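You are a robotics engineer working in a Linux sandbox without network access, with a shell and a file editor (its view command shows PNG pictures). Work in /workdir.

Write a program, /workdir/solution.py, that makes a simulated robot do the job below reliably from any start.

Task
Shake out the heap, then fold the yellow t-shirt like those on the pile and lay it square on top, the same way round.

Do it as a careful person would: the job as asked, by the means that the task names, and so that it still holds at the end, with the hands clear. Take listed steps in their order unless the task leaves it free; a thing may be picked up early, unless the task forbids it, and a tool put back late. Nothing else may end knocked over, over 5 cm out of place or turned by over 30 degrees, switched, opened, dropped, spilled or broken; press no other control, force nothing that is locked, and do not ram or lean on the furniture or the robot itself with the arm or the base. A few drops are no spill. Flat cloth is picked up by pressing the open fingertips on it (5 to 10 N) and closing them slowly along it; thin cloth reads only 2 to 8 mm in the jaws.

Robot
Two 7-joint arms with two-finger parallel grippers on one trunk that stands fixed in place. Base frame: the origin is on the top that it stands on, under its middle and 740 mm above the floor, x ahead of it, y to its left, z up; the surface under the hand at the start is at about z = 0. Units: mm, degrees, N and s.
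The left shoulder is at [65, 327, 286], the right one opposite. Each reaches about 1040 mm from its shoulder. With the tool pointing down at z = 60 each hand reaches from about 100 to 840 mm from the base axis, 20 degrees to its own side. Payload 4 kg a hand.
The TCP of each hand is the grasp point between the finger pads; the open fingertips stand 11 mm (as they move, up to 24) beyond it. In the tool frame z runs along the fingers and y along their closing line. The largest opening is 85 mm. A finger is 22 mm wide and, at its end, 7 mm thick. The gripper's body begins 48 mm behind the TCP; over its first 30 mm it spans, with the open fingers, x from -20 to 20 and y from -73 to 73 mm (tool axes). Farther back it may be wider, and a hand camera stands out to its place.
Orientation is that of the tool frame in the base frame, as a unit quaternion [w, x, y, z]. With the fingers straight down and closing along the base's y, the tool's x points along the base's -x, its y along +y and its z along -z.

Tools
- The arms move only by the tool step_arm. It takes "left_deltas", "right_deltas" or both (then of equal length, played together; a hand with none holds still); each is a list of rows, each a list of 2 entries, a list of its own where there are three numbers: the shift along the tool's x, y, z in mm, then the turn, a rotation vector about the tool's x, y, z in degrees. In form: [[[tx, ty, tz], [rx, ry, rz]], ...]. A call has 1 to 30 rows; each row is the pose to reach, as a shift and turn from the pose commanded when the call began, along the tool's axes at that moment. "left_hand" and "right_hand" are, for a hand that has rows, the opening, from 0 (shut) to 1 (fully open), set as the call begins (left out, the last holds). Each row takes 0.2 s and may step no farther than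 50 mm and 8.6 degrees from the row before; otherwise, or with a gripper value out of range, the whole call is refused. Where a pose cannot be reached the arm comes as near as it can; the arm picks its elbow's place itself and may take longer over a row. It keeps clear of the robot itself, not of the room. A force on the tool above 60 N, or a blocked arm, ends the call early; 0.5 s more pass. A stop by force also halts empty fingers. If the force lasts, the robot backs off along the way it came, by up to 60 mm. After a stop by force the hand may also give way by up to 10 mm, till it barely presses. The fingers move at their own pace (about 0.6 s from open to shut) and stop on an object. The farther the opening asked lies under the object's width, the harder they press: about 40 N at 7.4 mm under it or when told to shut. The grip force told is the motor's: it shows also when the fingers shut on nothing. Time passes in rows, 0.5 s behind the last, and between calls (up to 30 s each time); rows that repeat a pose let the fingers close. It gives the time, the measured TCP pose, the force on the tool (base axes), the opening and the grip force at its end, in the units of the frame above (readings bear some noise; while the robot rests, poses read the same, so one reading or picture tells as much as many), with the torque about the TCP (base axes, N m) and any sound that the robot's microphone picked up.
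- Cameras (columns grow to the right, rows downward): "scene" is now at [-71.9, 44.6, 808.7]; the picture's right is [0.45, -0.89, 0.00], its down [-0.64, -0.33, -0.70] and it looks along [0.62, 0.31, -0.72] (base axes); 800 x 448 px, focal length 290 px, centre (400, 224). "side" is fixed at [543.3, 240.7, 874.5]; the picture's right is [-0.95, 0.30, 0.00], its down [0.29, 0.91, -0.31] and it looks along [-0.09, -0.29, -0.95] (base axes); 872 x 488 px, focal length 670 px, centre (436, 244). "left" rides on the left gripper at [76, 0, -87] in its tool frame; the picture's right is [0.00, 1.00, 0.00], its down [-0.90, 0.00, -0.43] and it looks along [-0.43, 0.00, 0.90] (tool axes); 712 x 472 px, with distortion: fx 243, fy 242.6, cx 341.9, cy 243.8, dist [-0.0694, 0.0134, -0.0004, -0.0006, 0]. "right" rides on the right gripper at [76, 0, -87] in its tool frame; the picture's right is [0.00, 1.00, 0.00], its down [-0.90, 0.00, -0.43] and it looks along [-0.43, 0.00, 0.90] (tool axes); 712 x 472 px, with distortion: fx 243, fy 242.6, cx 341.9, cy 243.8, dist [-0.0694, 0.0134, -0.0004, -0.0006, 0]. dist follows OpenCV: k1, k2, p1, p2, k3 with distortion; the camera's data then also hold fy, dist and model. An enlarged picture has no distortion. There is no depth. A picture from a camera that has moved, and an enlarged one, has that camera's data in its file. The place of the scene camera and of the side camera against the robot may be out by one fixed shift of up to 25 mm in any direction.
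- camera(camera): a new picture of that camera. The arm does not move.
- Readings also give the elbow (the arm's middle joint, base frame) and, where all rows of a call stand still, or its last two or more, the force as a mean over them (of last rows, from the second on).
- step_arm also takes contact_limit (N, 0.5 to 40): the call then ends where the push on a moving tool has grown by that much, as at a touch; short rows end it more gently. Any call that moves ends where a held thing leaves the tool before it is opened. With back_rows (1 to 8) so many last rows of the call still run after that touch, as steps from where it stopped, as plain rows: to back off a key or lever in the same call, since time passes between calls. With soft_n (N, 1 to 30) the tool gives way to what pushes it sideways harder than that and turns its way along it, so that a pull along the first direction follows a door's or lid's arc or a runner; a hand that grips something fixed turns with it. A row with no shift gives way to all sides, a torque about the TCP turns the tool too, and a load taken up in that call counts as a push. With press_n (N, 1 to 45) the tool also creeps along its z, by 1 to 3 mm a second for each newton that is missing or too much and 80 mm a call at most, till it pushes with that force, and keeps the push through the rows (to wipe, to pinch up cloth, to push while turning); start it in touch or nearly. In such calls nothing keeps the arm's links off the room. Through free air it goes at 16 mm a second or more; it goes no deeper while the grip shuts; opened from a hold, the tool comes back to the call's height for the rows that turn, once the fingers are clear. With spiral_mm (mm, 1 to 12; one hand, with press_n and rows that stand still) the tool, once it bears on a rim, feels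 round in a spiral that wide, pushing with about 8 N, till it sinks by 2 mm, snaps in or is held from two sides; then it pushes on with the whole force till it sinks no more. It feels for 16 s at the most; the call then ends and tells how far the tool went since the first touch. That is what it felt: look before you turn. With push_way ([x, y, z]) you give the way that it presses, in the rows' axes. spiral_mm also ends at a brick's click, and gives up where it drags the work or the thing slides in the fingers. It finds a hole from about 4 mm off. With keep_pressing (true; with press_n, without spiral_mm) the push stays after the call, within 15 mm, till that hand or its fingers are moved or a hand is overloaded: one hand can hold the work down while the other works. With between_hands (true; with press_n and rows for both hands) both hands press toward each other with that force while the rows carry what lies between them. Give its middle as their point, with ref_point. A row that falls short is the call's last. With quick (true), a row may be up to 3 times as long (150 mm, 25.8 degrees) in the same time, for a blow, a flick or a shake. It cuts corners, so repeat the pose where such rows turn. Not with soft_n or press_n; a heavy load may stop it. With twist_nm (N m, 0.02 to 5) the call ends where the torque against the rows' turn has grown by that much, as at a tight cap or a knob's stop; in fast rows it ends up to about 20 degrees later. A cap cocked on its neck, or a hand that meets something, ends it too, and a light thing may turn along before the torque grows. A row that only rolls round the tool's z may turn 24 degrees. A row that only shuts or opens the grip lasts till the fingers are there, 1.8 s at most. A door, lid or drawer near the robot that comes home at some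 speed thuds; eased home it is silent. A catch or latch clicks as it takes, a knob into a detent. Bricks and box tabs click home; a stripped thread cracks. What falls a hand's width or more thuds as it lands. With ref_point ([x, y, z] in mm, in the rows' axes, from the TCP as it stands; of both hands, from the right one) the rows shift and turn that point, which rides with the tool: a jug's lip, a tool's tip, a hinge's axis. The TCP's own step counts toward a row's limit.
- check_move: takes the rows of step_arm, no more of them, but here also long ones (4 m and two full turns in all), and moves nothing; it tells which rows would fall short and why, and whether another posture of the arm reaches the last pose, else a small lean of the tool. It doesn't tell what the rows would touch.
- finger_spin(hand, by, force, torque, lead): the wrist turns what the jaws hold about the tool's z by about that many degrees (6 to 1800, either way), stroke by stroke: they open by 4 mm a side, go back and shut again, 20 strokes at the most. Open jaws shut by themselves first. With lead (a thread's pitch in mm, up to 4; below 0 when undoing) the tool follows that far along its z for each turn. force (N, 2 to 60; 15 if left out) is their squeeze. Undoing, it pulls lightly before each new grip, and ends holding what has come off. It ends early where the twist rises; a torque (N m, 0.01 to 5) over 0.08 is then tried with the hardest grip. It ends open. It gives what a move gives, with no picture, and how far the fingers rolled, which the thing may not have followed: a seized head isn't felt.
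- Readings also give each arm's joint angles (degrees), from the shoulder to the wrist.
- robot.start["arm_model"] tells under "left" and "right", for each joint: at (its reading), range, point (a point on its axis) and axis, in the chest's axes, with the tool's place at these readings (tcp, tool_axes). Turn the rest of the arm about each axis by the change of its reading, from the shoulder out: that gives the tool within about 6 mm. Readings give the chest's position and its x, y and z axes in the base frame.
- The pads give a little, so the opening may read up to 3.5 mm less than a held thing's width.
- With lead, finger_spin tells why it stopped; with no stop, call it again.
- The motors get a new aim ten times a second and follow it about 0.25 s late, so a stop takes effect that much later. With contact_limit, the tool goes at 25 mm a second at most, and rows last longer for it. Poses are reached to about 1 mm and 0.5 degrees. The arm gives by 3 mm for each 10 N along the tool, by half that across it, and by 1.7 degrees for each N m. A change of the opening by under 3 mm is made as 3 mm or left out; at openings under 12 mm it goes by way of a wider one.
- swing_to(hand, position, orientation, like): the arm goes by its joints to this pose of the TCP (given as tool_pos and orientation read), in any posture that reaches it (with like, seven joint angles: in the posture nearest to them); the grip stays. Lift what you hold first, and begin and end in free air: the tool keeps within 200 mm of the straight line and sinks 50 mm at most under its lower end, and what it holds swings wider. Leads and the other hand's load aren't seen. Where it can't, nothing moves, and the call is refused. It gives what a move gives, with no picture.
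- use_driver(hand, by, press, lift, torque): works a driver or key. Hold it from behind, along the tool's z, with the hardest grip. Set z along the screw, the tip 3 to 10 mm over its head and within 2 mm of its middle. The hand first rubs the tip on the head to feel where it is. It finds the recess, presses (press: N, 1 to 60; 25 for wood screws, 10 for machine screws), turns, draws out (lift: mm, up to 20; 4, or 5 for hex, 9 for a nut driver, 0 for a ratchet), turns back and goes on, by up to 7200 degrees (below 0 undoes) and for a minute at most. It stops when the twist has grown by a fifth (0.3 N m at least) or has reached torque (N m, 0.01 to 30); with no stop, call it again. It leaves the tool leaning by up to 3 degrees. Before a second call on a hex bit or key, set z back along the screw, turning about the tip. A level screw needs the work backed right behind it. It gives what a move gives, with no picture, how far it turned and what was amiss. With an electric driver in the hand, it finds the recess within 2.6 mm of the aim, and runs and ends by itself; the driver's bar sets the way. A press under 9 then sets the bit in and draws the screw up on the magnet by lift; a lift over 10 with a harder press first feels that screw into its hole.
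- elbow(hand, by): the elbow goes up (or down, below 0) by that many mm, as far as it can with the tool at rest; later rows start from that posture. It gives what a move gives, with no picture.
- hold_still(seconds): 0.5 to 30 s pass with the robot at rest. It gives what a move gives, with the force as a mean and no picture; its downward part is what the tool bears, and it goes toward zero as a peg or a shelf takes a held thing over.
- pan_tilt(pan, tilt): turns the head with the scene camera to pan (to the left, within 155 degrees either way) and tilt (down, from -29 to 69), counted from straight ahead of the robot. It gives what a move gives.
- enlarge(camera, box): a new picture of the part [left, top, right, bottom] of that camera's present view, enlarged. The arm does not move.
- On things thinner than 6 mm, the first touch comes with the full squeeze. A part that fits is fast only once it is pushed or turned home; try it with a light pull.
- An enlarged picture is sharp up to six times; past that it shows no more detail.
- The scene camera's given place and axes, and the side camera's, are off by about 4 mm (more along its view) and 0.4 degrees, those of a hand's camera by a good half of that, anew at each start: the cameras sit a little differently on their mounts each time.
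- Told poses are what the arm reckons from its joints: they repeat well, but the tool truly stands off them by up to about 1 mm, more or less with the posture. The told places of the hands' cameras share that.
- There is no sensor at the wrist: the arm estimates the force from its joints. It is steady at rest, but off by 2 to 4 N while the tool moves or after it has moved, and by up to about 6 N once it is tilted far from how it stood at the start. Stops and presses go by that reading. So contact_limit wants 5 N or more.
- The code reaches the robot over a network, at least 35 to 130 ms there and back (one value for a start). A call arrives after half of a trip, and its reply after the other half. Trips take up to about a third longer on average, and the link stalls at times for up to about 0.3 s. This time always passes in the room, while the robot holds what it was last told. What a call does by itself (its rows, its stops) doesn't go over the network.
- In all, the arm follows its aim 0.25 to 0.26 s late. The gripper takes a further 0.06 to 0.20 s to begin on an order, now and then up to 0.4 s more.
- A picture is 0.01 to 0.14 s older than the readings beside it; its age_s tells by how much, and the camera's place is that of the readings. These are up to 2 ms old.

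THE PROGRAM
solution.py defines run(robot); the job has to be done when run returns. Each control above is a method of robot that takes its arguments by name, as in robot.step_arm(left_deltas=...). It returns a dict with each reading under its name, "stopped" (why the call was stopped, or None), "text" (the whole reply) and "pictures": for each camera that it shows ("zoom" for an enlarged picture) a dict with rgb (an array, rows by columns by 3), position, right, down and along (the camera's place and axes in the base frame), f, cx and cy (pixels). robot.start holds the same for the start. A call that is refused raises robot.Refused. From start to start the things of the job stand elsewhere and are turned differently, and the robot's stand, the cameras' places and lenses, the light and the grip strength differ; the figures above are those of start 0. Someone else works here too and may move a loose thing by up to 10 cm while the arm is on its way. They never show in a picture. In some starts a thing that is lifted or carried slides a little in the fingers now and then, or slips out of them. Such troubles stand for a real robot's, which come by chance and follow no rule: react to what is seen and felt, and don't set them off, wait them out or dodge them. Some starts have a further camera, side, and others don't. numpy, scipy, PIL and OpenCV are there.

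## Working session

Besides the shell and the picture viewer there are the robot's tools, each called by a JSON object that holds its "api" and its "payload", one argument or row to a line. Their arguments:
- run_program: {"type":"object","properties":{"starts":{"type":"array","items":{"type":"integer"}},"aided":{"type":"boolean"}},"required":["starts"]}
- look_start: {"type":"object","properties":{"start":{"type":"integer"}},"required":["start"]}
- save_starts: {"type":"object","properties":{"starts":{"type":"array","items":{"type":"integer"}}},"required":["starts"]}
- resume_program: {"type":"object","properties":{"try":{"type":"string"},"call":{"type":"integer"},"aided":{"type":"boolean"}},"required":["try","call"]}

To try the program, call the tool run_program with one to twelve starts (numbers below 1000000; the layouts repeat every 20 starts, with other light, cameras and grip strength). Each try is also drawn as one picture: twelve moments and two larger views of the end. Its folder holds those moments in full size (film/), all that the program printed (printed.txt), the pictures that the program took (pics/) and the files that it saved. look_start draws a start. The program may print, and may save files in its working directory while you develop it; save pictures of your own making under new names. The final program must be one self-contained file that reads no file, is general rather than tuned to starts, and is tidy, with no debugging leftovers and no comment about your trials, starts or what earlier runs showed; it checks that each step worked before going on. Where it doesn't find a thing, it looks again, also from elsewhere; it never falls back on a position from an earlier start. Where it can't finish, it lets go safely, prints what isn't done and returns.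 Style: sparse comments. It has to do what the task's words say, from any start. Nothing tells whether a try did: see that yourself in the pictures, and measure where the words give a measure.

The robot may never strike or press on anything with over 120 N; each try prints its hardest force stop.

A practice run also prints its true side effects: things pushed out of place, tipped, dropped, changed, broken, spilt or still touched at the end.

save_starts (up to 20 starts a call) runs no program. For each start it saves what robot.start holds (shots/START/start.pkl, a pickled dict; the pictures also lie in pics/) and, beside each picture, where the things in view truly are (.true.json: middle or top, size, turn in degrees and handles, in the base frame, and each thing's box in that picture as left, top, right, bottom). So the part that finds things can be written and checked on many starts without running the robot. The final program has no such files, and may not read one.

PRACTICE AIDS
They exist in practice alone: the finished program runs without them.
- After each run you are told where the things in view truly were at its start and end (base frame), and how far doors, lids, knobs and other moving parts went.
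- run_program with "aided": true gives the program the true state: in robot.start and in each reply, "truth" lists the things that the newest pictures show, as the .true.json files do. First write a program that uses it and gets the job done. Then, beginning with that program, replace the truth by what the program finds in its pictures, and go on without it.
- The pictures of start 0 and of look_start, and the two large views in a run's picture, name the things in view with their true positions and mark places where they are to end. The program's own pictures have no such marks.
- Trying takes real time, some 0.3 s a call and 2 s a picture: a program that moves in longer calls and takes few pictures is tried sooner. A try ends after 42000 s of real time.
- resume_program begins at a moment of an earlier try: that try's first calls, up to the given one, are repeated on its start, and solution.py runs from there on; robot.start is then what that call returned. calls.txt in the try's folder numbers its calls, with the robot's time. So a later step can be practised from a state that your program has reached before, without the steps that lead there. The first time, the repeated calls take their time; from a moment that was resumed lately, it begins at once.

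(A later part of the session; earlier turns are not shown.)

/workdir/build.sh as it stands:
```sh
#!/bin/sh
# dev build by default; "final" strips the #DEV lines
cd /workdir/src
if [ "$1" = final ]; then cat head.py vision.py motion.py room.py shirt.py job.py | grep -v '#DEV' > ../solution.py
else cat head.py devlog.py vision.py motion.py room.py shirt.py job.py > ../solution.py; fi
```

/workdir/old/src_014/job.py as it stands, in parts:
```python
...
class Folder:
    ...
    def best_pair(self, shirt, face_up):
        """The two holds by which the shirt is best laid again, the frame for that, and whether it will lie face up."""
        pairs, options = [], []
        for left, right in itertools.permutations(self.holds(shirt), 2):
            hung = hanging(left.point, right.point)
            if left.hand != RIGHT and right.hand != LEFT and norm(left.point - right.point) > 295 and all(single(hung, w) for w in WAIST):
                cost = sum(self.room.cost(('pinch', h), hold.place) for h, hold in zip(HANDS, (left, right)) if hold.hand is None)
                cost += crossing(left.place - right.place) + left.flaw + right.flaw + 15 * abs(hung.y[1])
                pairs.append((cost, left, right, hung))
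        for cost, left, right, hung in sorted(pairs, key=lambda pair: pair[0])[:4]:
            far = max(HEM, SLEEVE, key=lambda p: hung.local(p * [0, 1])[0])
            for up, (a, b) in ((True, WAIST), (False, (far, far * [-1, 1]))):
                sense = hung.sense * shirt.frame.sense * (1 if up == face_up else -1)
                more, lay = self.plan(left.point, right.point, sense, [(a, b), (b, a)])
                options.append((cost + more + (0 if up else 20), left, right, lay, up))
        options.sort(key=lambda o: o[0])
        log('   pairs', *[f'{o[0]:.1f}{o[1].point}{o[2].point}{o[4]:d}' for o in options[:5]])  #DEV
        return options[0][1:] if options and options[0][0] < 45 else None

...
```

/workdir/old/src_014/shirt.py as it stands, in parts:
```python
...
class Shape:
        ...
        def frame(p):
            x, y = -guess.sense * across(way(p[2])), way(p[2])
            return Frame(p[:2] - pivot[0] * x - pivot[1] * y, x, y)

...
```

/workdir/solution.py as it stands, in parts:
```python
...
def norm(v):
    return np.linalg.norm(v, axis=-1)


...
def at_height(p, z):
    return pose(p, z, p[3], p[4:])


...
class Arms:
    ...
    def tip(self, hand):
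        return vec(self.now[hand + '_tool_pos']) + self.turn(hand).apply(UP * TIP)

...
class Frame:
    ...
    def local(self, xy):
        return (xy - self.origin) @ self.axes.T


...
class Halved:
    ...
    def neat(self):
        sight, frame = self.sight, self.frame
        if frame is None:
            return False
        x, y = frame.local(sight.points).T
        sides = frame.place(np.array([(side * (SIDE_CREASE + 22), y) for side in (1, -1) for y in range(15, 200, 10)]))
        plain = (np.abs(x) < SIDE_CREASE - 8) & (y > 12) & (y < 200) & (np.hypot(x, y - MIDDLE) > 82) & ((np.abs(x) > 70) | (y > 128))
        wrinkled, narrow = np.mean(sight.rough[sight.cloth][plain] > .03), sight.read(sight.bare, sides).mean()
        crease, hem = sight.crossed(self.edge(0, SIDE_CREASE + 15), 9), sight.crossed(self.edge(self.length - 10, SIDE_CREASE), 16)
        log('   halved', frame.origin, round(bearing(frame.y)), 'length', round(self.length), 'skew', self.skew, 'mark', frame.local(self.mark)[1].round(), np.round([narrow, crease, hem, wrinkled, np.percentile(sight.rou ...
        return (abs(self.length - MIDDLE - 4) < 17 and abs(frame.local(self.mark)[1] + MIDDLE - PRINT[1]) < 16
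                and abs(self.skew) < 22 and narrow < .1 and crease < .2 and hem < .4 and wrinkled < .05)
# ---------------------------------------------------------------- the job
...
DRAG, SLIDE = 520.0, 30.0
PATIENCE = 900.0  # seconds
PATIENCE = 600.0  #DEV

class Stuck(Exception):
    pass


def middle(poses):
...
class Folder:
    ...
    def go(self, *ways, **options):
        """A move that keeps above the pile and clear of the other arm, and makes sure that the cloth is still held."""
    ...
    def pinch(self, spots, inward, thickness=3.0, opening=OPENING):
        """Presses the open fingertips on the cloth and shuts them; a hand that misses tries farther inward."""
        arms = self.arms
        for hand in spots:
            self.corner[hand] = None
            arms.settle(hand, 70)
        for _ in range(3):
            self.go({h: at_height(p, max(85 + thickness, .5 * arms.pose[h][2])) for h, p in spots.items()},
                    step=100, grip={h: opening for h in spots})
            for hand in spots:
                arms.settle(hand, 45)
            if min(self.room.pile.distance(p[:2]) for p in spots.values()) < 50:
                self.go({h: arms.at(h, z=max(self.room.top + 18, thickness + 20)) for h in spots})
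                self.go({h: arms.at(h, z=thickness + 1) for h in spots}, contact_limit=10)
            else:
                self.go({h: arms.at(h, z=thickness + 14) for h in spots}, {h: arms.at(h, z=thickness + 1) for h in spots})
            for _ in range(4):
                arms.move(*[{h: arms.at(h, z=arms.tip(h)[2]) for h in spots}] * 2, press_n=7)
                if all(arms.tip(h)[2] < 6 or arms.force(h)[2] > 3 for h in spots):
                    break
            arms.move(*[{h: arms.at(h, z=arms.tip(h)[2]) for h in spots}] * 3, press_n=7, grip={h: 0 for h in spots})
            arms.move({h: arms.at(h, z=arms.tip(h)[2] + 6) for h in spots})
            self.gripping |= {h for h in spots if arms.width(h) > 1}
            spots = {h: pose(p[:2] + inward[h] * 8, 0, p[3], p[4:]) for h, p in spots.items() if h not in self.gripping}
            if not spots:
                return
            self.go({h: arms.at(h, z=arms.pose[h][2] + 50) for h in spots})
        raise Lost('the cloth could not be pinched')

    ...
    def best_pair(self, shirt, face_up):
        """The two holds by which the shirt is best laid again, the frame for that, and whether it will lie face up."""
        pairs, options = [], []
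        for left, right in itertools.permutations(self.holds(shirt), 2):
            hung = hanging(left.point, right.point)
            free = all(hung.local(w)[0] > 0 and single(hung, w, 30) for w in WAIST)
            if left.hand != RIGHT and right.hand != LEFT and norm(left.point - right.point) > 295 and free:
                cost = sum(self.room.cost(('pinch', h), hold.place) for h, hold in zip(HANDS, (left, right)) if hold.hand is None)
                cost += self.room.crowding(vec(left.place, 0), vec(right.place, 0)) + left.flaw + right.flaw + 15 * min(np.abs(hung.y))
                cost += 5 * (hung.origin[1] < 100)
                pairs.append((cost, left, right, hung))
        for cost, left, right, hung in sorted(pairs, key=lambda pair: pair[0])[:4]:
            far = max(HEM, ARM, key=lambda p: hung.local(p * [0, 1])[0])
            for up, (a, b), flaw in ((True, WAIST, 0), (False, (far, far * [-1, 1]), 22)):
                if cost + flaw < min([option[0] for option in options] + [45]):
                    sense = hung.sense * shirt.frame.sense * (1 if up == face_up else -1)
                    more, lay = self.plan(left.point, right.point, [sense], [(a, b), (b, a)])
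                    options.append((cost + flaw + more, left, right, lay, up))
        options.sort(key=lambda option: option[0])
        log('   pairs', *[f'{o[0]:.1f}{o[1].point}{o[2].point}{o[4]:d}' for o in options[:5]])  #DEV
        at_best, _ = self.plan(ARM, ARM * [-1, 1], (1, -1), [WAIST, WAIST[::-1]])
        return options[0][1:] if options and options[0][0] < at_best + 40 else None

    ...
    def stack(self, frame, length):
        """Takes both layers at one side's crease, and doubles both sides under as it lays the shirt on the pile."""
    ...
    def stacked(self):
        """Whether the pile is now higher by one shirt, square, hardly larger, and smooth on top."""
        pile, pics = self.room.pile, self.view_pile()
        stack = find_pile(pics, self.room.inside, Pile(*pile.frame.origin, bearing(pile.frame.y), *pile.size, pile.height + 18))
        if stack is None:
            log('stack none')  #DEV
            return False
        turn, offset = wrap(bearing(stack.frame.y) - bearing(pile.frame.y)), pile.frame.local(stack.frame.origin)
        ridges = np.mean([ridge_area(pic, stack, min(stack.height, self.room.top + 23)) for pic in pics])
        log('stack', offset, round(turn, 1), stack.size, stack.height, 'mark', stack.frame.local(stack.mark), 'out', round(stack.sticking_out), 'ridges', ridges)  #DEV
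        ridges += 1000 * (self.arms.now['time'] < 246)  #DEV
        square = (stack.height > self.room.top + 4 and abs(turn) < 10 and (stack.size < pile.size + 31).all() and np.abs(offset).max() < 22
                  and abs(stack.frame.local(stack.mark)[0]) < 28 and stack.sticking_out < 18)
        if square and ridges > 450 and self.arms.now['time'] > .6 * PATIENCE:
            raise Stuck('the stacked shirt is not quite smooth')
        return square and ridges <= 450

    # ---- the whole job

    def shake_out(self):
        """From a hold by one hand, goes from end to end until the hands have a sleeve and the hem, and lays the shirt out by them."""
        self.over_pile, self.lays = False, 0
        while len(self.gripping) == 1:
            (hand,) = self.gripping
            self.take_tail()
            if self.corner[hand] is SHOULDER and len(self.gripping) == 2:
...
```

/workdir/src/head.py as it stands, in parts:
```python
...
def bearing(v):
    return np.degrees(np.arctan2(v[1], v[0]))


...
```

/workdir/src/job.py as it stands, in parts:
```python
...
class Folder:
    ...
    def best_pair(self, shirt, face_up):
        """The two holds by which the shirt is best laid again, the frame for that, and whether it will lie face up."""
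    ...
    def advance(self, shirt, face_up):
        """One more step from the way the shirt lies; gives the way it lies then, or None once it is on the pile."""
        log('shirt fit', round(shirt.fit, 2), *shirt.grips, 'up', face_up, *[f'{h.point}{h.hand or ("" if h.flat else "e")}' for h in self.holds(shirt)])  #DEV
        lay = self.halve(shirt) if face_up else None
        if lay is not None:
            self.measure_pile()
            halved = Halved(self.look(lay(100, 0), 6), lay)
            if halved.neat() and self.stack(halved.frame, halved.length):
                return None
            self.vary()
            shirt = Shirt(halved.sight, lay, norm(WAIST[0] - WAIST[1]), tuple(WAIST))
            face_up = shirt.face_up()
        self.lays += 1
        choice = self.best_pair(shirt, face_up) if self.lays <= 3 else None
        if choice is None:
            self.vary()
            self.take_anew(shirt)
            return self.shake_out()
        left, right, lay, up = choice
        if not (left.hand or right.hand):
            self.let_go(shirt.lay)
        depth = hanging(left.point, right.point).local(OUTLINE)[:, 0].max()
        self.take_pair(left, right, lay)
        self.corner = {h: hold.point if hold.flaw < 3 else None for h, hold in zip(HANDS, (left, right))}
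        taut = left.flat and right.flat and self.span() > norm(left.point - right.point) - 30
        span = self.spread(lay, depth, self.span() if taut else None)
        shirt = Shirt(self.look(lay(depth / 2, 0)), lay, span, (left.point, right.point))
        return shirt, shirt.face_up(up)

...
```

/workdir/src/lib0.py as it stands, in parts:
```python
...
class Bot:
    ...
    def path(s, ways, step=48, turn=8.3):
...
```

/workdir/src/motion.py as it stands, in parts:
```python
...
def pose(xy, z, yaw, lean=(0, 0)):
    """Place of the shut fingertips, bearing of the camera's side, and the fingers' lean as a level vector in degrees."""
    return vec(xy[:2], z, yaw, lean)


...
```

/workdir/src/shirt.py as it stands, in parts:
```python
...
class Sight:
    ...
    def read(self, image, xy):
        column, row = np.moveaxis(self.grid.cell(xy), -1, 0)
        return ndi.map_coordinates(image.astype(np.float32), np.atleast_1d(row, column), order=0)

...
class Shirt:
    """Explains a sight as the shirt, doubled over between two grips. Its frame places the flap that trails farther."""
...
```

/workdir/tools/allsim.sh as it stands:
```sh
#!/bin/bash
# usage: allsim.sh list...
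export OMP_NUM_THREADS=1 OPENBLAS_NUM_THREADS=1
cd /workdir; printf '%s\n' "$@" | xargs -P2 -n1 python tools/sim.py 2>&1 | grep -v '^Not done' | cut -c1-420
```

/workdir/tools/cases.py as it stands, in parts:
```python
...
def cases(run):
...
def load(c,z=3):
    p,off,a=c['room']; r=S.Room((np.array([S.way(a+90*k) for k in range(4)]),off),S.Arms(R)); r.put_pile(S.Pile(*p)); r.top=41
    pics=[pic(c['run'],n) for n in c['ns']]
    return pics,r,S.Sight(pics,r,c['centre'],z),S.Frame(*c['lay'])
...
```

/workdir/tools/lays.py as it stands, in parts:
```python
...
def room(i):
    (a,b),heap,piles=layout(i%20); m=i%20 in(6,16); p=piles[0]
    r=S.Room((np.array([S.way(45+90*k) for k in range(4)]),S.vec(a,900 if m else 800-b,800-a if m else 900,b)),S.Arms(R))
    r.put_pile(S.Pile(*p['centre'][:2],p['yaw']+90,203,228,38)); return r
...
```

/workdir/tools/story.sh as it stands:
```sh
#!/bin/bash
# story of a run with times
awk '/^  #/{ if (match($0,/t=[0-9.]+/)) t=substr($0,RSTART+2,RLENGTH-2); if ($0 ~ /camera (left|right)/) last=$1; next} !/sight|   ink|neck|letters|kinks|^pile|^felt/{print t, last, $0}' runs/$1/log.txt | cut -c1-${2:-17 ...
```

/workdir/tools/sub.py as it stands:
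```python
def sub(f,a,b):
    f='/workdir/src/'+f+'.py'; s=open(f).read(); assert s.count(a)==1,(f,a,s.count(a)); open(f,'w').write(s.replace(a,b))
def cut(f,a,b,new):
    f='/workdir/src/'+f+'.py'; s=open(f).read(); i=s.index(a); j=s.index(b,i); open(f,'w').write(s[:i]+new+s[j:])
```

View /tmp/s.png

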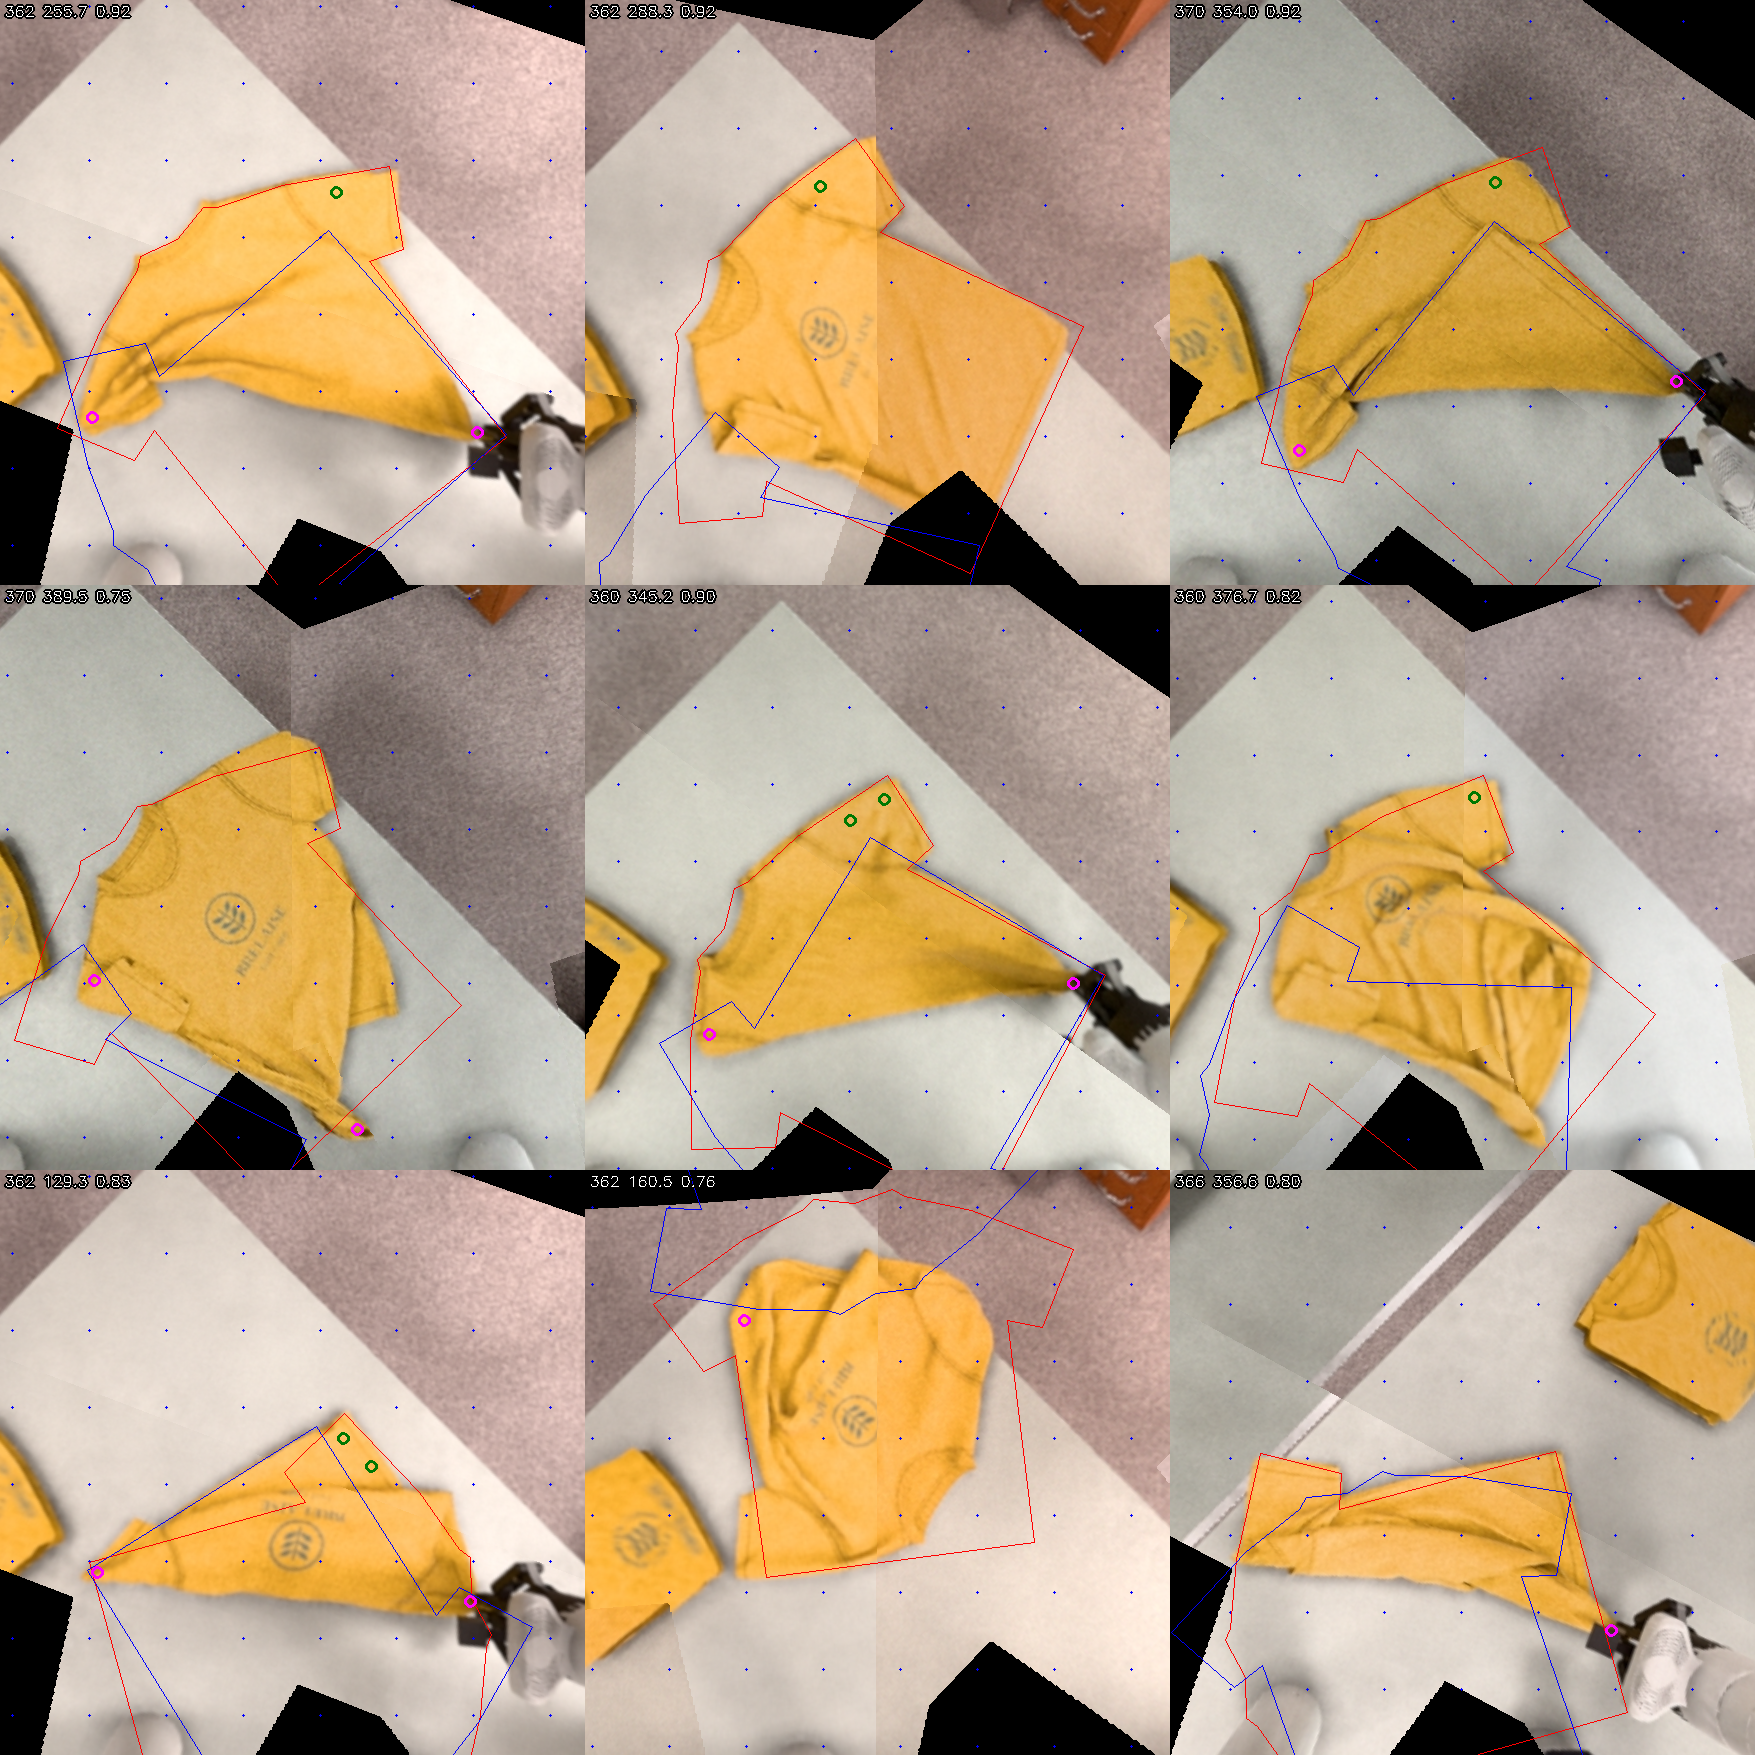

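```bash
cd /workdir && cat tools/cases.py; cp solution.py /tmp/sol_old.py; python - <<'E'
import sys; sys.path.insert(0,'tools')
from sub import *
sub('job',"""        for _ in range(3):
            self.go({h: at_height(p, max(85""","""        for depth in (6, 1.5, -3):
            self.go({h: at_height(p, max(85""")
sub('job',"arms.tip(h)[2] < 6 or","arms.tip(h)[2] < depth or")
sub('job','a hand that misses tries farther inward.','a hand that misses tries farther inward and deeper.')
sub('job',"norm(left.point - right.point) > 295 and free:","norm(left.point - right.point) > 295 and abs(hung.y[1]) < .5 and free:")
sub('job',"+ 15 * min(np.abs(hung.y))","+ 15 * abs(hung.y[1])")
sub('job','"""The two holds by which the shirt is best laid again,','"""The two holds across the shirt by which it is best laid again,')
sub('shirt',"wrinkled < .05)","wrinkled < .08)")
cut('job',"        ridges += 1000","    # ---- the whole job",'''        flaw = max(abs(turn) / 5, *np.abs(offset) / 16, *(stack.size - pile.size) / 30, abs(stack.frame.local(stack.mark)[0]) / 21,
                   stack.sticking_out / 17, np.sqrt(ridges / 450))
        if stack.height < self.room.top + 4:
            return False
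        if 1 < flaw < 2 and self.arms.now['time'] > PATIENCE - ONE_FOLD:
            raise Stuck('the stacked shirt is not quite neat')
        return flaw <= 1

''')
cut('job',"PATIENCE = 900.0","\n\n\nclass Stuck","PATIENCE, ONE_FOLD = 850.0, 270.0  # seconds")
E
./build.sh; for r in runs/018* runs/019* runs/02*; do r=${r#runs/}; tools/story.sh $r | grep -E "pairs|shirt fit|halve " | cut -d' ' -f3- | sed -E 's/ +/ /g; s/(pairs [0-9.]+\[[^]]*\]\[[^]]*\].).*/\1/; s/shirt fit (\S+).*/\1/; s/halve .*/HALVE/' | tr '\n' '|' | grep -oP '0\.8\d?\|(?= pairs [0-9])[^|]*\|[^|]*\|[^|]*' | sed "s/^/$r /"; done | grep -v 326
```

```text
"every look after a lay in a run's log, as a test case"
import sys,re,ast,pickle,numpy as np; sys.path[:0]=['/workdir','/workdir/tools']
import solution as S; from tops import pic; from looks import index
S.log=lambda *a:None
class R: start=pickle.load(open('/workdir/shots/0/start.pkl','rb'))
V=lambda s:np.array(s.split(),float)
def cases(run):
    L,P=index(run); sp=[]; ns=[]; T=None; out=[]; held={}; poses={}
    for i,l in enumerate(L):
        m=re.match(r'pile \[(.*?)\] (\S+) \[(.*?)\] (\S+) table \[(.*?)\] (\S+)',l)
        if m: rm=(S.vec(V(m[1]),float(m[2]),V(m[3]),float(m[4])),V(m[5]),float(m[6]))
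        m=re.search(r' t=(\S+)',l)
        if m: t=float(m[1])
        if re.search(r'/spread \d+ L',l): sp.append([V(v) for v in re.findall(r' [LR]\[([^\]]*)\]',l)]); ns=[]; rel=None
        if 'spread/release' in l and rel is None: rel=re.findall(r' ([LR])\[',l)
        if 'look/view' in l: looking=True
        elif i not in P and 'TRUE' not in l: looking=False
        if i in P and looking: ns.append(P[i])
        m=re.search(r'truth (\[\[.*?\]\]) (\[.*?\])',l)
        if m: T=np.array(ast.literal_eval(m[1])+[ast.literal_eval(m[2])],float)
        m=re.search(r'sight \d+ \[(.*?)\]',l)
        if m and len(sp)>1 and ns:
            l0,r0=sp[-1]; o=(l0+r0)[:2]/2; y=S.unit((l0-r0)[:2]); x=S.across(y); x=x*np.sign(x@((sp[-2][0]+sp[-2][1])[:2]/2-o))
            span=float(re.findall(r'\nspan (\d+)','\n'.join(L[:i]))[-1]); nxt=' '.join(L[i+1:i+7])
            kind='half' if any('halve/spread' in x for x in L[max(i-45,0):i]) and span<300 else 'ends' if len(rel)==1 or any('by_ends' in x for x in L[i-22:i]) else 'pair'
            g=re.search(r'shirt fit \S+ \[(.*?)\] \[(.*?)\]',nxt)
            out.append(dict(run=run,t=t,ns=ns,lay=(o,x,y),span=span,kind=kind,centre=V(m[1]),room=rm,truth=T,grips=(V(g[1]),V(g[2])) if g else None,
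                            held={h:p[:2] for h,p in zip(S.HANDS,sp[-1]) if h[0].upper() not in rel})); sp=[]; ns=[]
    return out
def load(c,z=3):
    p,off,a=c['room']; r=S.Room((np.array([S.way(a+90*k) for k in range(4)]),off),S.Arms(R)); r.put_pile(S.Pile(*p)); r.top=41
    pics=[pic(c['run'],n) for n in c['ns']]
    return pics,r,S.Sight(pics,r,c['centre'],z),S.Frame(*c['lay'])
if __name__=='__main__':
    for a in sys.argv[1:]:
        for c in cases(a): print(a,c['t'],c['kind'],c['ns'],c['span'],c['grips'],list(c['held']))
019_start271 0.89| pairs 16.7[155. 21.][-155. 21.]1|0.97| HALVE
021_start359 0.84| pairs 35.5[245. 361.][155. 75.]1|0.94| pairs 9.0[200. 387.][-237. 370.]1
022_start362 0.84| pairs 21.8[200. 387.][-141. 421.]1|0.76| pairs
```

```bash
cd /workdir && python - <<'E'
import sys; sys.path.insert(0,'tools')
from sub import *
sub('job',"if self.lays <= 3 else None","if self.lays <= 3 and shirt.fit > .86 else None")
E
./build.sh; cat > tools/choices.py <<'E'
import sys,os; sys.path[:0]=['/workdir','/workdir/tools']
from cases import *
os.chdir('/tmp')
for run in sys.argv[1:]:
    txt=os.popen(f'cd /workdir; tools/story.sh {run}').read().split('\n')
    for c in cases(run):
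        if c['kind']=='half' or c['grips'] is None: continue
        old=[l for l in txt if l.startswith(f"{c['t']} ")]
        pr=[l for l in old if 'pairs' in l]
        if not pr: continue
        pics,room,sight,lay=load(c); sh=S.Shirt(sight,lay,c['span'],c['grips'] if c['kind']=='pair' else None)
        F=S.Folder(R); F.room=room; F.arms=room.arms; F.gripping=set(c['held'])
        for h,xy in c['held'].items(): F.arms.pose[h]=S.pose(xy,10,0)
        up='up True' in ' '.join(old); out=[]; S.log=lambda *a: out.extend(a[1:3]) if 'pairs' in a[0] else None
        ch=F.best_pair(sh,up) if sh.fit>.86 else None
        print(run,c['t'],round(sh.fit,2),up,'OLD',re.findall(r'pairs ?([0-9.]+\[.*?\]\[.*?\].)?',pr[0])[0],'NEW',out,ch and (ch[2].origin,round(S.bearing(ch[2].x))),flush=True)
E
export OMP_NUM_THREADS=1 OPENBLAS_NUM_THREADS=1; (python tools/choices.py 022_start362 022_start370 022_start360 022_start364 022_start377 022_start379 > /tmp/c1 2>&1 &  python tools/choices.py 020_start319 021_start342 022_start382 022_start399 022_start366 022_start372 021_start336 020_start315 > /tmp/c2 2>&1; wait); cat /tmp/c1 /tmp/c2 | cut -c1-220
```

```text
022_start362 129.3 0.83 True OLD 21.8[200. 387.][-141.  421.]1 NEW [] None
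022_start362 160.5 0.76 True OLD  NEW [] None
022_start362 255.7 0.92 False OLD 6.0[-200.  387.][-159.   19.]1 NEW ['12.7[245. 361.][-200.  387.]1'] (array([250., 190.]), -10)
022_start362 288.3 0.92 True OLD  NEW [] None
022_start362 345.0 0.94 False OLD 13.4[171. 406.][-200.  387.]1 NEW ['8.3[195. 394.][-200.  387.]1', '10.4[195. 394.][-245.  361.]1'] (array([240., 170.]), -10)
022_start370 133.0 0.93 False OLD 2.7[200. 387.][-213.  382.]1 NEW ['2.7[200. 387.][-213.  382.]1'] (array([260., -70.]), 25)
022_start370 354.0 0.92 False OLD 8.5[-200.  387.][-135.   19.]1 NEW ['11.9[245. 361.][-200.  387.]1'] (array([260., -60.]), 25)
022_start370 389.5 0.75 True OLD  NEW [] None
022_start360 126.0 0.92 False OLD 1.7[200. 387.][-213.  382.]1 NEW ['1.0[200. 387.][-237.  370.]1'] (array([270., -90.]), 25)
022_start360 345.2 0.9 False OLD 5.7[-200.  387.][-159.   19.]1 NEW ['8.4[245. 361.][-200.  387.]1'] (array([270., -90.]), 25)
022_start360 376.7 0.82 True OLD  NEW [] None
022_start360 473.1 0.93 False OLD 2.1[219. 379.][-200.  387.]1 NEW ['1.5[219. 379.][-200.  387.]1'] (array([270., -80.]), 25)
022_start364 139.7 0.96 False OLD 15.8[245. 361.][-189.  397.]1 NEW ['16.0[245. 361.][-189.  397.]1'] (array([300.,  30.]), -35)
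022_start364 311.5 0.94 False OLD 12.8[200. 387.][-213.  382.]1 NEW ['10.6[200. 387.][-213.  382.]1', '12.5[245. 361.][-213.  382.]1'] (array([290.,  30.]), -35)
022_start364 435.2 0.87 False OLD  NEW [] None
022_start364 541.1 0.92 False OLD 23.9[129.  19.][200. 387.]1 NEW [] None
022_start377 136.8 0.91 False OLD 13.0[245. 361.][-237.  370.]1 NEW ['13.0[245. 361.][-237.  370.]1', '15.5[200. 387.][-237.  370.]1'] (array([310.,  20.]), -40)
022_start379 147.8 0.96 False OLD 8.6[200. 387.][-213.  382.]1 NEW ['7.0[200. 387.][-237.  370.]1', '8.0[245. 361.][-237.  370.]1'] (array([370., 370.]), -30)
020_start319 127.1 0.88 True OLD  NEW [] None
020_start319 192.8 0.96 False OLD 14.7[-200.  387.][-159.   19.]1 NEW ['17.6[245. 361.][-245.  361.]1', '21.4[245. 361.][-200.  387.]1'] (array([370., 350.]), -25)
020_start319 226.7 0.94 True OLD  NEW ['26.8[-245.  361.][200. 387.]1'] (array([610., 270.]), -175)
020_start319 283.0 0.91 True OLD 12.3[195. 394.][-200.  387.]1 NEW ['11.1[195. 394.][-200.  387.]1', '13.0[195. 394.][-245.  361.]1'] (array([380., 390.]), -30)
021_start342 159.0 0.74 True OLD  NEW [] None
021_start342 252.3 0.94 False OLD 7.2[-200.  387.][-159.   19.]1 NEW ['11.0[245. 361.][-200.  387.]1'] (array([250., 210.]), -5)
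022_start382 336.7 0.92 True OLD 12.3[245. 361.][-200.  387.]1 NEW ['12.4[245. 361.][-200.  387.]1'] (array([640., 260.]), -175)
022_start399 136.8 0.95 False OLD 8.7[200. 387.][-213.  382.]1 NEW ['8.8[200. 387.][-213.  382.]1', '10.7[245. 361.][-213.  382.]1'] (array([370., 380.]), -30)
022_start399 357.1 0.94 True OLD 20.1[245. 361.][-245.  361.]1 NEW ['20.3[245. 361.][-245.  361.]1', '26.9[245. 361.][-200.  387.]1'] (array([590., 250.]), -175)
022_start366 134.7 0.93 False OLD 7.3[200. 387.][-200.  387.]1 NEW ['8.0[200. 387.][-237.  370.]1'] (array([250., -10.]), 30)
022_start366 356.6 0.8 True OLD  NEW [] None
022_start366 420.1 0.96 False OLD 12.3[195. 394.][-200.  387.]1 NEW ['9.3[219. 379.][-200.  387.]1', '12.5[219. 379.][-245.  361.]1'] (array([240.,   0.]), 30)
022_start372 130.0 0.95 False OLD 2.8[200. 387.][-213.  382.]1 NEW ['2.1[200. 387.][-237.  370.]1'] (array([ 280., -120.]), 25)
022_start372 350.4 0.96 False OLD 12.7[245. 361.][-243.  352.]1 NEW ['12.8[245. 361.][-243.  352.]1'] (array([590., -10.]), -170)
022_start372 472.5 0.93 True OLD  NEW [] None
022_start372 536.0 0.93 False OLD  NEW ['14.8[200. 387.][-141.  421.]1'] (array([250., -90.]), 20)
021_start336 127.4 0.96 False OLD 48.8[200. 387.][-237.  370.]1 NEW ['48.0[200. 387.][-243.  352.]1', '52.1[200. 387.][-200.  387.]1'] (array([210., 130.]), -5)
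020_start315 127.1 0.95 True OLD 25.7[155.  21.][-155.   21.]1 NEW ['25.6[155.  21.][-155.   75.]1', '25.6[155.  21.][-155.   21.]1'] (array([660., 150.]), -150)
```

```bash
cd /workdir && python - <<'E'
import sys; sys.path.insert(0,'tools')
from sub import *
sub('shirt',"wrinkled < .08)","wrinkled < .1)")
E
./build.sh && tools/allsim.sh 3 4 8 13 | cut -c1-200; ./build.sh final && cp -r src old/src_023 && python - <<'E'
import ast,re,collections
s=open('/workdir/solution.py').read(); t=ast.parse(s)
print(len(s.split('\n')),'lines; longest',max(map(len,s.split('\n'))), 'DEV' in s, re.findall(r'\b(?:log|dump|open|traceback|Logged)\(',s))
words=collections.Counter(re.findall(r'\w+',s))
defs=[n.name for n in ast.walk(t) if isinstance(n,(ast.FunctionDef,ast.ClassDef))]+[x.id for n in t.body if isinstance(n,ast.Assign) for g in n.targets for x in ast.walk(g) if isinstance(x,ast.Name)]
print('unused',[d for d in defs if words[d]<2])
for f in ast.walk(t):
    if isinstance(f,ast.FunctionDef):
        st={n.id for n in ast.walk(f) if isinstance(n,ast.Name) and isinstance(n.ctx,ast.Store)}|{a.arg for a in f.args.args}
        ld={n.id for n in ast.walk(f) if isinstance(n,ast.Name) and isinstance(n.ctx,ast.Load)}
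        if st-ld-{'_','self'}: print(f.name,st-ld-{'_','self'})
at={n.attr for n in ast.walk(t) if isinstance(n,ast.Attribute) and isinstance(n.ctx,ast.Store)}-{n.attr for n in ast.walk(t) if isinstance(n,ast.Attribute) and isinstance(n.ctx,ast.Load)}
print('attrs never read',at)
print('\n'.join(l for l in s.split('\n') if '#' in l))
E
head -30 solution.py; cat src/vision.py | sed -n 1,151p
```

```text
3 DONE t 203 cpu 21 gap 42 sw 58 [] []
4 DONE t 195 cpu 22 gap 37 sw 124 [] [(31, '\nright fast 23'), (175, '\nleft fast 20'), (185, '\nrow 3 close: arms 319 mast -3'), (186, '\nrow 0 close: arms 292 mast -16'), (187, '\nrow 0 close: arms 
13 DONE t 203 cpu 21 gap 59 sw 58 [] []
8 DONE t 397 cpu 31 gap 25 sw 121 [] [(31, '\nright fast 19'), (149, '\nleft fast 20'), (172, '\nright fast 27'), (193, '\nleft fast 20'), (374, '\nleft fast 27'), (381, '\nrow 6 close: arms 354 mast 
1556 lines; longest 164 False ['log(', 'log(', 'log(', 'log(']
unused ['run', '__call__']
spread_by_ends {'cost'}
attrs never read set()
# ---------------------------------------------------------------- pictures
# ---------------------------------------------------------------- arms
TIP = 24.0  # the shut fingertips stand this far beyond the TCP
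# Balls round the camera, its counterpart and the jaws: their places from the fingertips in the tool's axes, and radii.
# ---------------------------------------------------------------- table and pile
            # A shirt slides off once enough of it hangs over the table's edge.
# ---------------------------------------------------------------- the shirt
# The flat shirt: x from its middle line, y from the hem to the collar.
BODY, MIDDLE = 176.0, 238.0  # half the width, and where it is folded in half
# Where the shirt can be held, and how poor a hold that is.
OPENING = 38.0  # of the jaws, for a pinch
PLEAT = OPENING / 2  # cloth that a pinch takes up on either side
SIDE_CREASE = 104.0  # from the shirt's middle line
# ---------------------------------------------------------------- the job
ALONG_CREASE = 194.0, 20.0  # where the collar end's hand and the other one hold the halved shirt
# The hands' way over the pile that doubles both sides under: toward the held side, and above the pile's top.
CRAMPED = 28.0  # where room is short, the farthest point lies this much nearer and higher
PATIENCE, ONE_FOLD = 850.0, 270.0  # seconds
        self.gripping, self.corner = set(), dict.fromkeys(HANDS)  # the corner that each hand is taken to hold, if any
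    # ---- looking
    # ---- gripping
    # ---- from a heap to an open shirt
        # Taking the end with the same hand changes which of them gets the sleeve.
        # The tip trails only if it is dragged as it lands.
    # ---- folding
            # The pinch at the collar end must stay nearly upright to catch both layers.
                # Cloth hangs to the side that the fingers lean to.
    # ---- the whole job
import collections
import itertools

import cv2
import numpy as np
from scipy import ndimage as ndi, optimize, stats
from scipy.spatial.transform import Rotation as Rot

UP = np.array([0.0, 0.0, 1.0])


def vec(*parts):
    return np.hstack(parts).astype(float)


def norm(v):
    return np.linalg.norm(v, axis=-1)


def unit(v):
    return np.asarray(v, float) / (norm(v) + 1e-9)


def way(degrees):
    return np.array([np.cos(np.radians(degrees)), np.sin(np.radians(degrees))])


def bearing(v):
    return np.degrees(np.arctan2(v[1], v[0]))

# ---------------------------------------------------------------- pictures

def project(pic, pts):
    d = np.asarray(pts, float) - pic['position']
    z = d @ pic['along']
    x, y = d @ pic['right'] / np.maximum(z, 1), d @ pic['down'] / np.maximum(z, 1)
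    ok = z > 10
    if pic.get('dist') is not None:
        k1, k2, p1, p2, k3 = pic['dist']
        r = np.minimum(x * x + y * y, 5)
        ok &= r < 5
        s = 1 + r * (k1 + r * (k2 + r * k3))
        x, y = x * s + 2 * p1 * x * y + p2 * (r + 2 * x * x), y * s + p1 * (r + 2 * y * y) + 2 * p2 * x * y
    u, v = pic['cx'] + pic['f'] * x, pic['cy'] + pic.get('fy', pic['f']) * y
    return np.where(ok, u, -1e4), np.where(ok, v, -1e4)


def sample(pic, pts, image=None):
    """The picture's values at these places, and whether each is in view."""
    image = pic['rgb'] if image is None else image
    u, v = project(pic, pts)
    seen = (u > 1) & (v > 1) & (u < image.shape[1] - 1) & (v < image.shape[0] - 1)
    u, v = (np.clip(c - .5, -9, 9999).astype(np.float32) for c in (u, v))
    return cv2.remap(image, u, v, cv2.INTER_LINEAR, borderMode=cv2.BORDER_REPLICATE), seen


class Grid:
    """A level raster: columns along the heading, rows along the heading plus 90 degrees."""

    def __init__(self, centre, half, res, heading=0.0):
        self.centre, self.res = np.array(centre[:2], float), res
        self.axes = np.array([way(heading), way(heading + 90)])
        self.n = int(half / res)
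        k = np.arange(-self.n, self.n + 1)
        self.xy = self.place(np.stack(np.meshgrid(k, k), -1) + self.n)

    def place(self, cell):
        return self.centre + (np.asarray(cell, float) - self.n) * self.res @ self.axes

    def cell(self, xy):
        return (np.asarray(xy, float)[..., :2] - self.centre) @ self.axes.T / self.res + self.n

    def at(self, z):
        return np.dstack([self.xy, np.broadcast_to(z, self.xy.shape[:2])])

    def fill(self, polygon):
        mask = np.zeros(self.xy.shape[:2], np.uint8)
        return cv2.fillPoly(mask, [np.round(self.cell(polygon) * 8).astype(np.int32)], 1, shift=3) > 0


def disc(radius):
    n = 2 * int(round(radius)) + 1
    return cv2.getStructuringElement(cv2.MORPH_ELLIPSE, (n, n))


def morph(mask, op, radius):
    return cv2.morphologyEx(mask.astype(np.uint8), op, disc(radius)) > 0


def hsv(rgb):
    return np.moveaxis(cv2.cvtColor(rgb.astype(np.float32) / 255, cv2.COLOR_RGB2HSV), -1, 0)


def yellow(rgb):
    hue, saturation, value = hsv(rgb)
    return (hue > 27) & (hue < 64) & (saturation > .4) & (value > .12)


def on_hand(pic):
    return pic.get('dist') is not None


def covered(pic):
    """Pixels of a hand camera's picture that its own gripper or the other arm covers."""
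    rows, cols = pic['rgb'].shape[:2]
    x, y = np.meshgrid((np.arange(cols) - pic['cx']) / pic['f'], (np.arange(rows) - pic['cy']) / pic['f'])
    fingers = (np.abs(x) > .28 - .25 * (y - .1)) & (np.abs(x) < .52 + 1.6 * (y - .1)) & (y > .08)
    mask = ((fingers | (y > .55)) & on_hand(pic)).astype(np.uint8)
    for centre, radius in zip(*pic.get('other arm', ())):
        u, v = project(pic, centre)
        if u > -1e4:
            cv2.circle(mask, (int(u), int(v)), int(1.15 * radius * pic['f'] / ((centre - pic['position']) @ pic['along'])), 1, -1)
    return mask


def look_down(pic, grid, z):
    """The picture laid on a level at height z, and where it shows that level."""
    rgb, seen = sample(pic, grid.at(z))
    hidden, _ = sample(pic, grid.at(z), covered(pic))
    return rgb, seen & (hidden == 0)


def find_table(pics):
    """The table's outline, as the outward normals of its four edges and their offsets."""
    grid = Grid((250, 0), 900, 4)
    near = norm(grid.xy - (220, 0)) < 220
    votes, slopes = [], []
    for pic in pics:
        rgb, seen = look_down(pic, grid, 0)
        seen &= ~morph(yellow(rgb), cv2.MORPH_DILATE, 4) & (norm(grid.xy - pic['position'][:2]) < 1.6 * pic['position'][2])
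        if (near & seen).sum() < 300:
            continue
        levels = np.log(pic['rgb'].astype(np.float32) + 10)
        grey = levels.mean(2)
        grain = cv2.medianBlur(np.abs(cv2.GaussianBlur(grey, (0, 0), .7) - cv2.GaussianBlur(grey, (0, 0), 2)), 5)
        tone = np.dstack([cv2.GaussianBlur(levels - grey[..., None], (0, 0), 1.2), grey * .1, np.minimum(grain, .02) * 3])
        tone = np.dstack([sample(pic, grid.at(0), tone[..., i].copy())[0] for i in range(5)])
        apart = norm(tone - np.median(tone[near & seen], axis=0))
        votes.append(np.where(seen, np.clip(2 - apart / .03, 0, 1), np.nan))
        if on_hand(pic):
            slopes.append((seen, np.gradient(ndi.gaussian_filter(tone[..., :4], (1, 1, 0)), axis=(1, 0))))
    known = np.isfinite(votes).any(0)
    places, top = grid.xy[known], np.nanmean(np.array(votes)[:, known], 0) - .6

    def outline(heading):
        normals = np.array([way(heading + 90 * k) for k in range(4)])
        reach = places[::3] @ normals.T
        offsets = np.full(4, 200.0)
        for k in list(range(4)) * 3:
            within = np.delete(reach < offsets, k, 1).all(1)
            gain = np.cumsum(np.bincount(((reach[within, k] + 2000) / 4).astype(int), top[::3][within], 1000))
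            offsets[k] = (550 + gain[550:].argmax() + 1) * 4 - 2000
        return offsets

    def first_edge(heading, offsets, k):
        """The innermost straight step in tone that the hands' pictures share."""
        normals = np.array([way(heading + 90 * i) for i in range(4)])
        reach = grid.xy @ normals.T
        within = np.delete(reach < offsets - 20, k, 2).all(2) & (reach[..., k] > 200)
        steps = []
        for seen, (dx, dy) in slopes:
            line = (reach[within & seen, k] / 3).astype(int)
            slope = (dx * normals[k, 0] + dy * normals[k, 1])[within & seen]
            count = np.bincount(line, minlength=600)
            steps.append(np.where(count > 25, norm(np.stack([np.bincount(line, s, 600) for s in slope.T], 1)) / (count + 1), np.nan))
        shared = np.isfinite(steps).sum(0) > 1
        step = np.zeros(600)
        step[shared] = np.exp(np.nanmean(np.log(np.array(steps)[:, shared] + 1e-4), 0))
        step[int(offsets[k] / 3) + 12:] = 0
        if step.max() < .003:
            return 0, offsets[k]
        first = np.argmax(step > max(.003, .5 * step.max()))
        return step.max(), (first + step[first:first + 6].argmax() + .5) * 3

    outlines = {heading: outline(heading) for heading in range(0, 90, 3)}
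    edges = {a + turn: np.array([first_edge(a + turn, offsets, k) for k in range(4)]) for a, offsets in outlines.items() for turn in (-1, 0, 1)}
    heading = max(edges, key=lambda turn: edges[turn][:, 0].sum())
    log('   table', edges[heading][:, 0] * 1000, max(e[:, 0].sum() for a, e in edges.items() if abs(a - heading) > 4) * 1000)  #DEV
    return np.array([way(heading + 90 * k) for k in range(4)]), edges[heading][:, 1]
```

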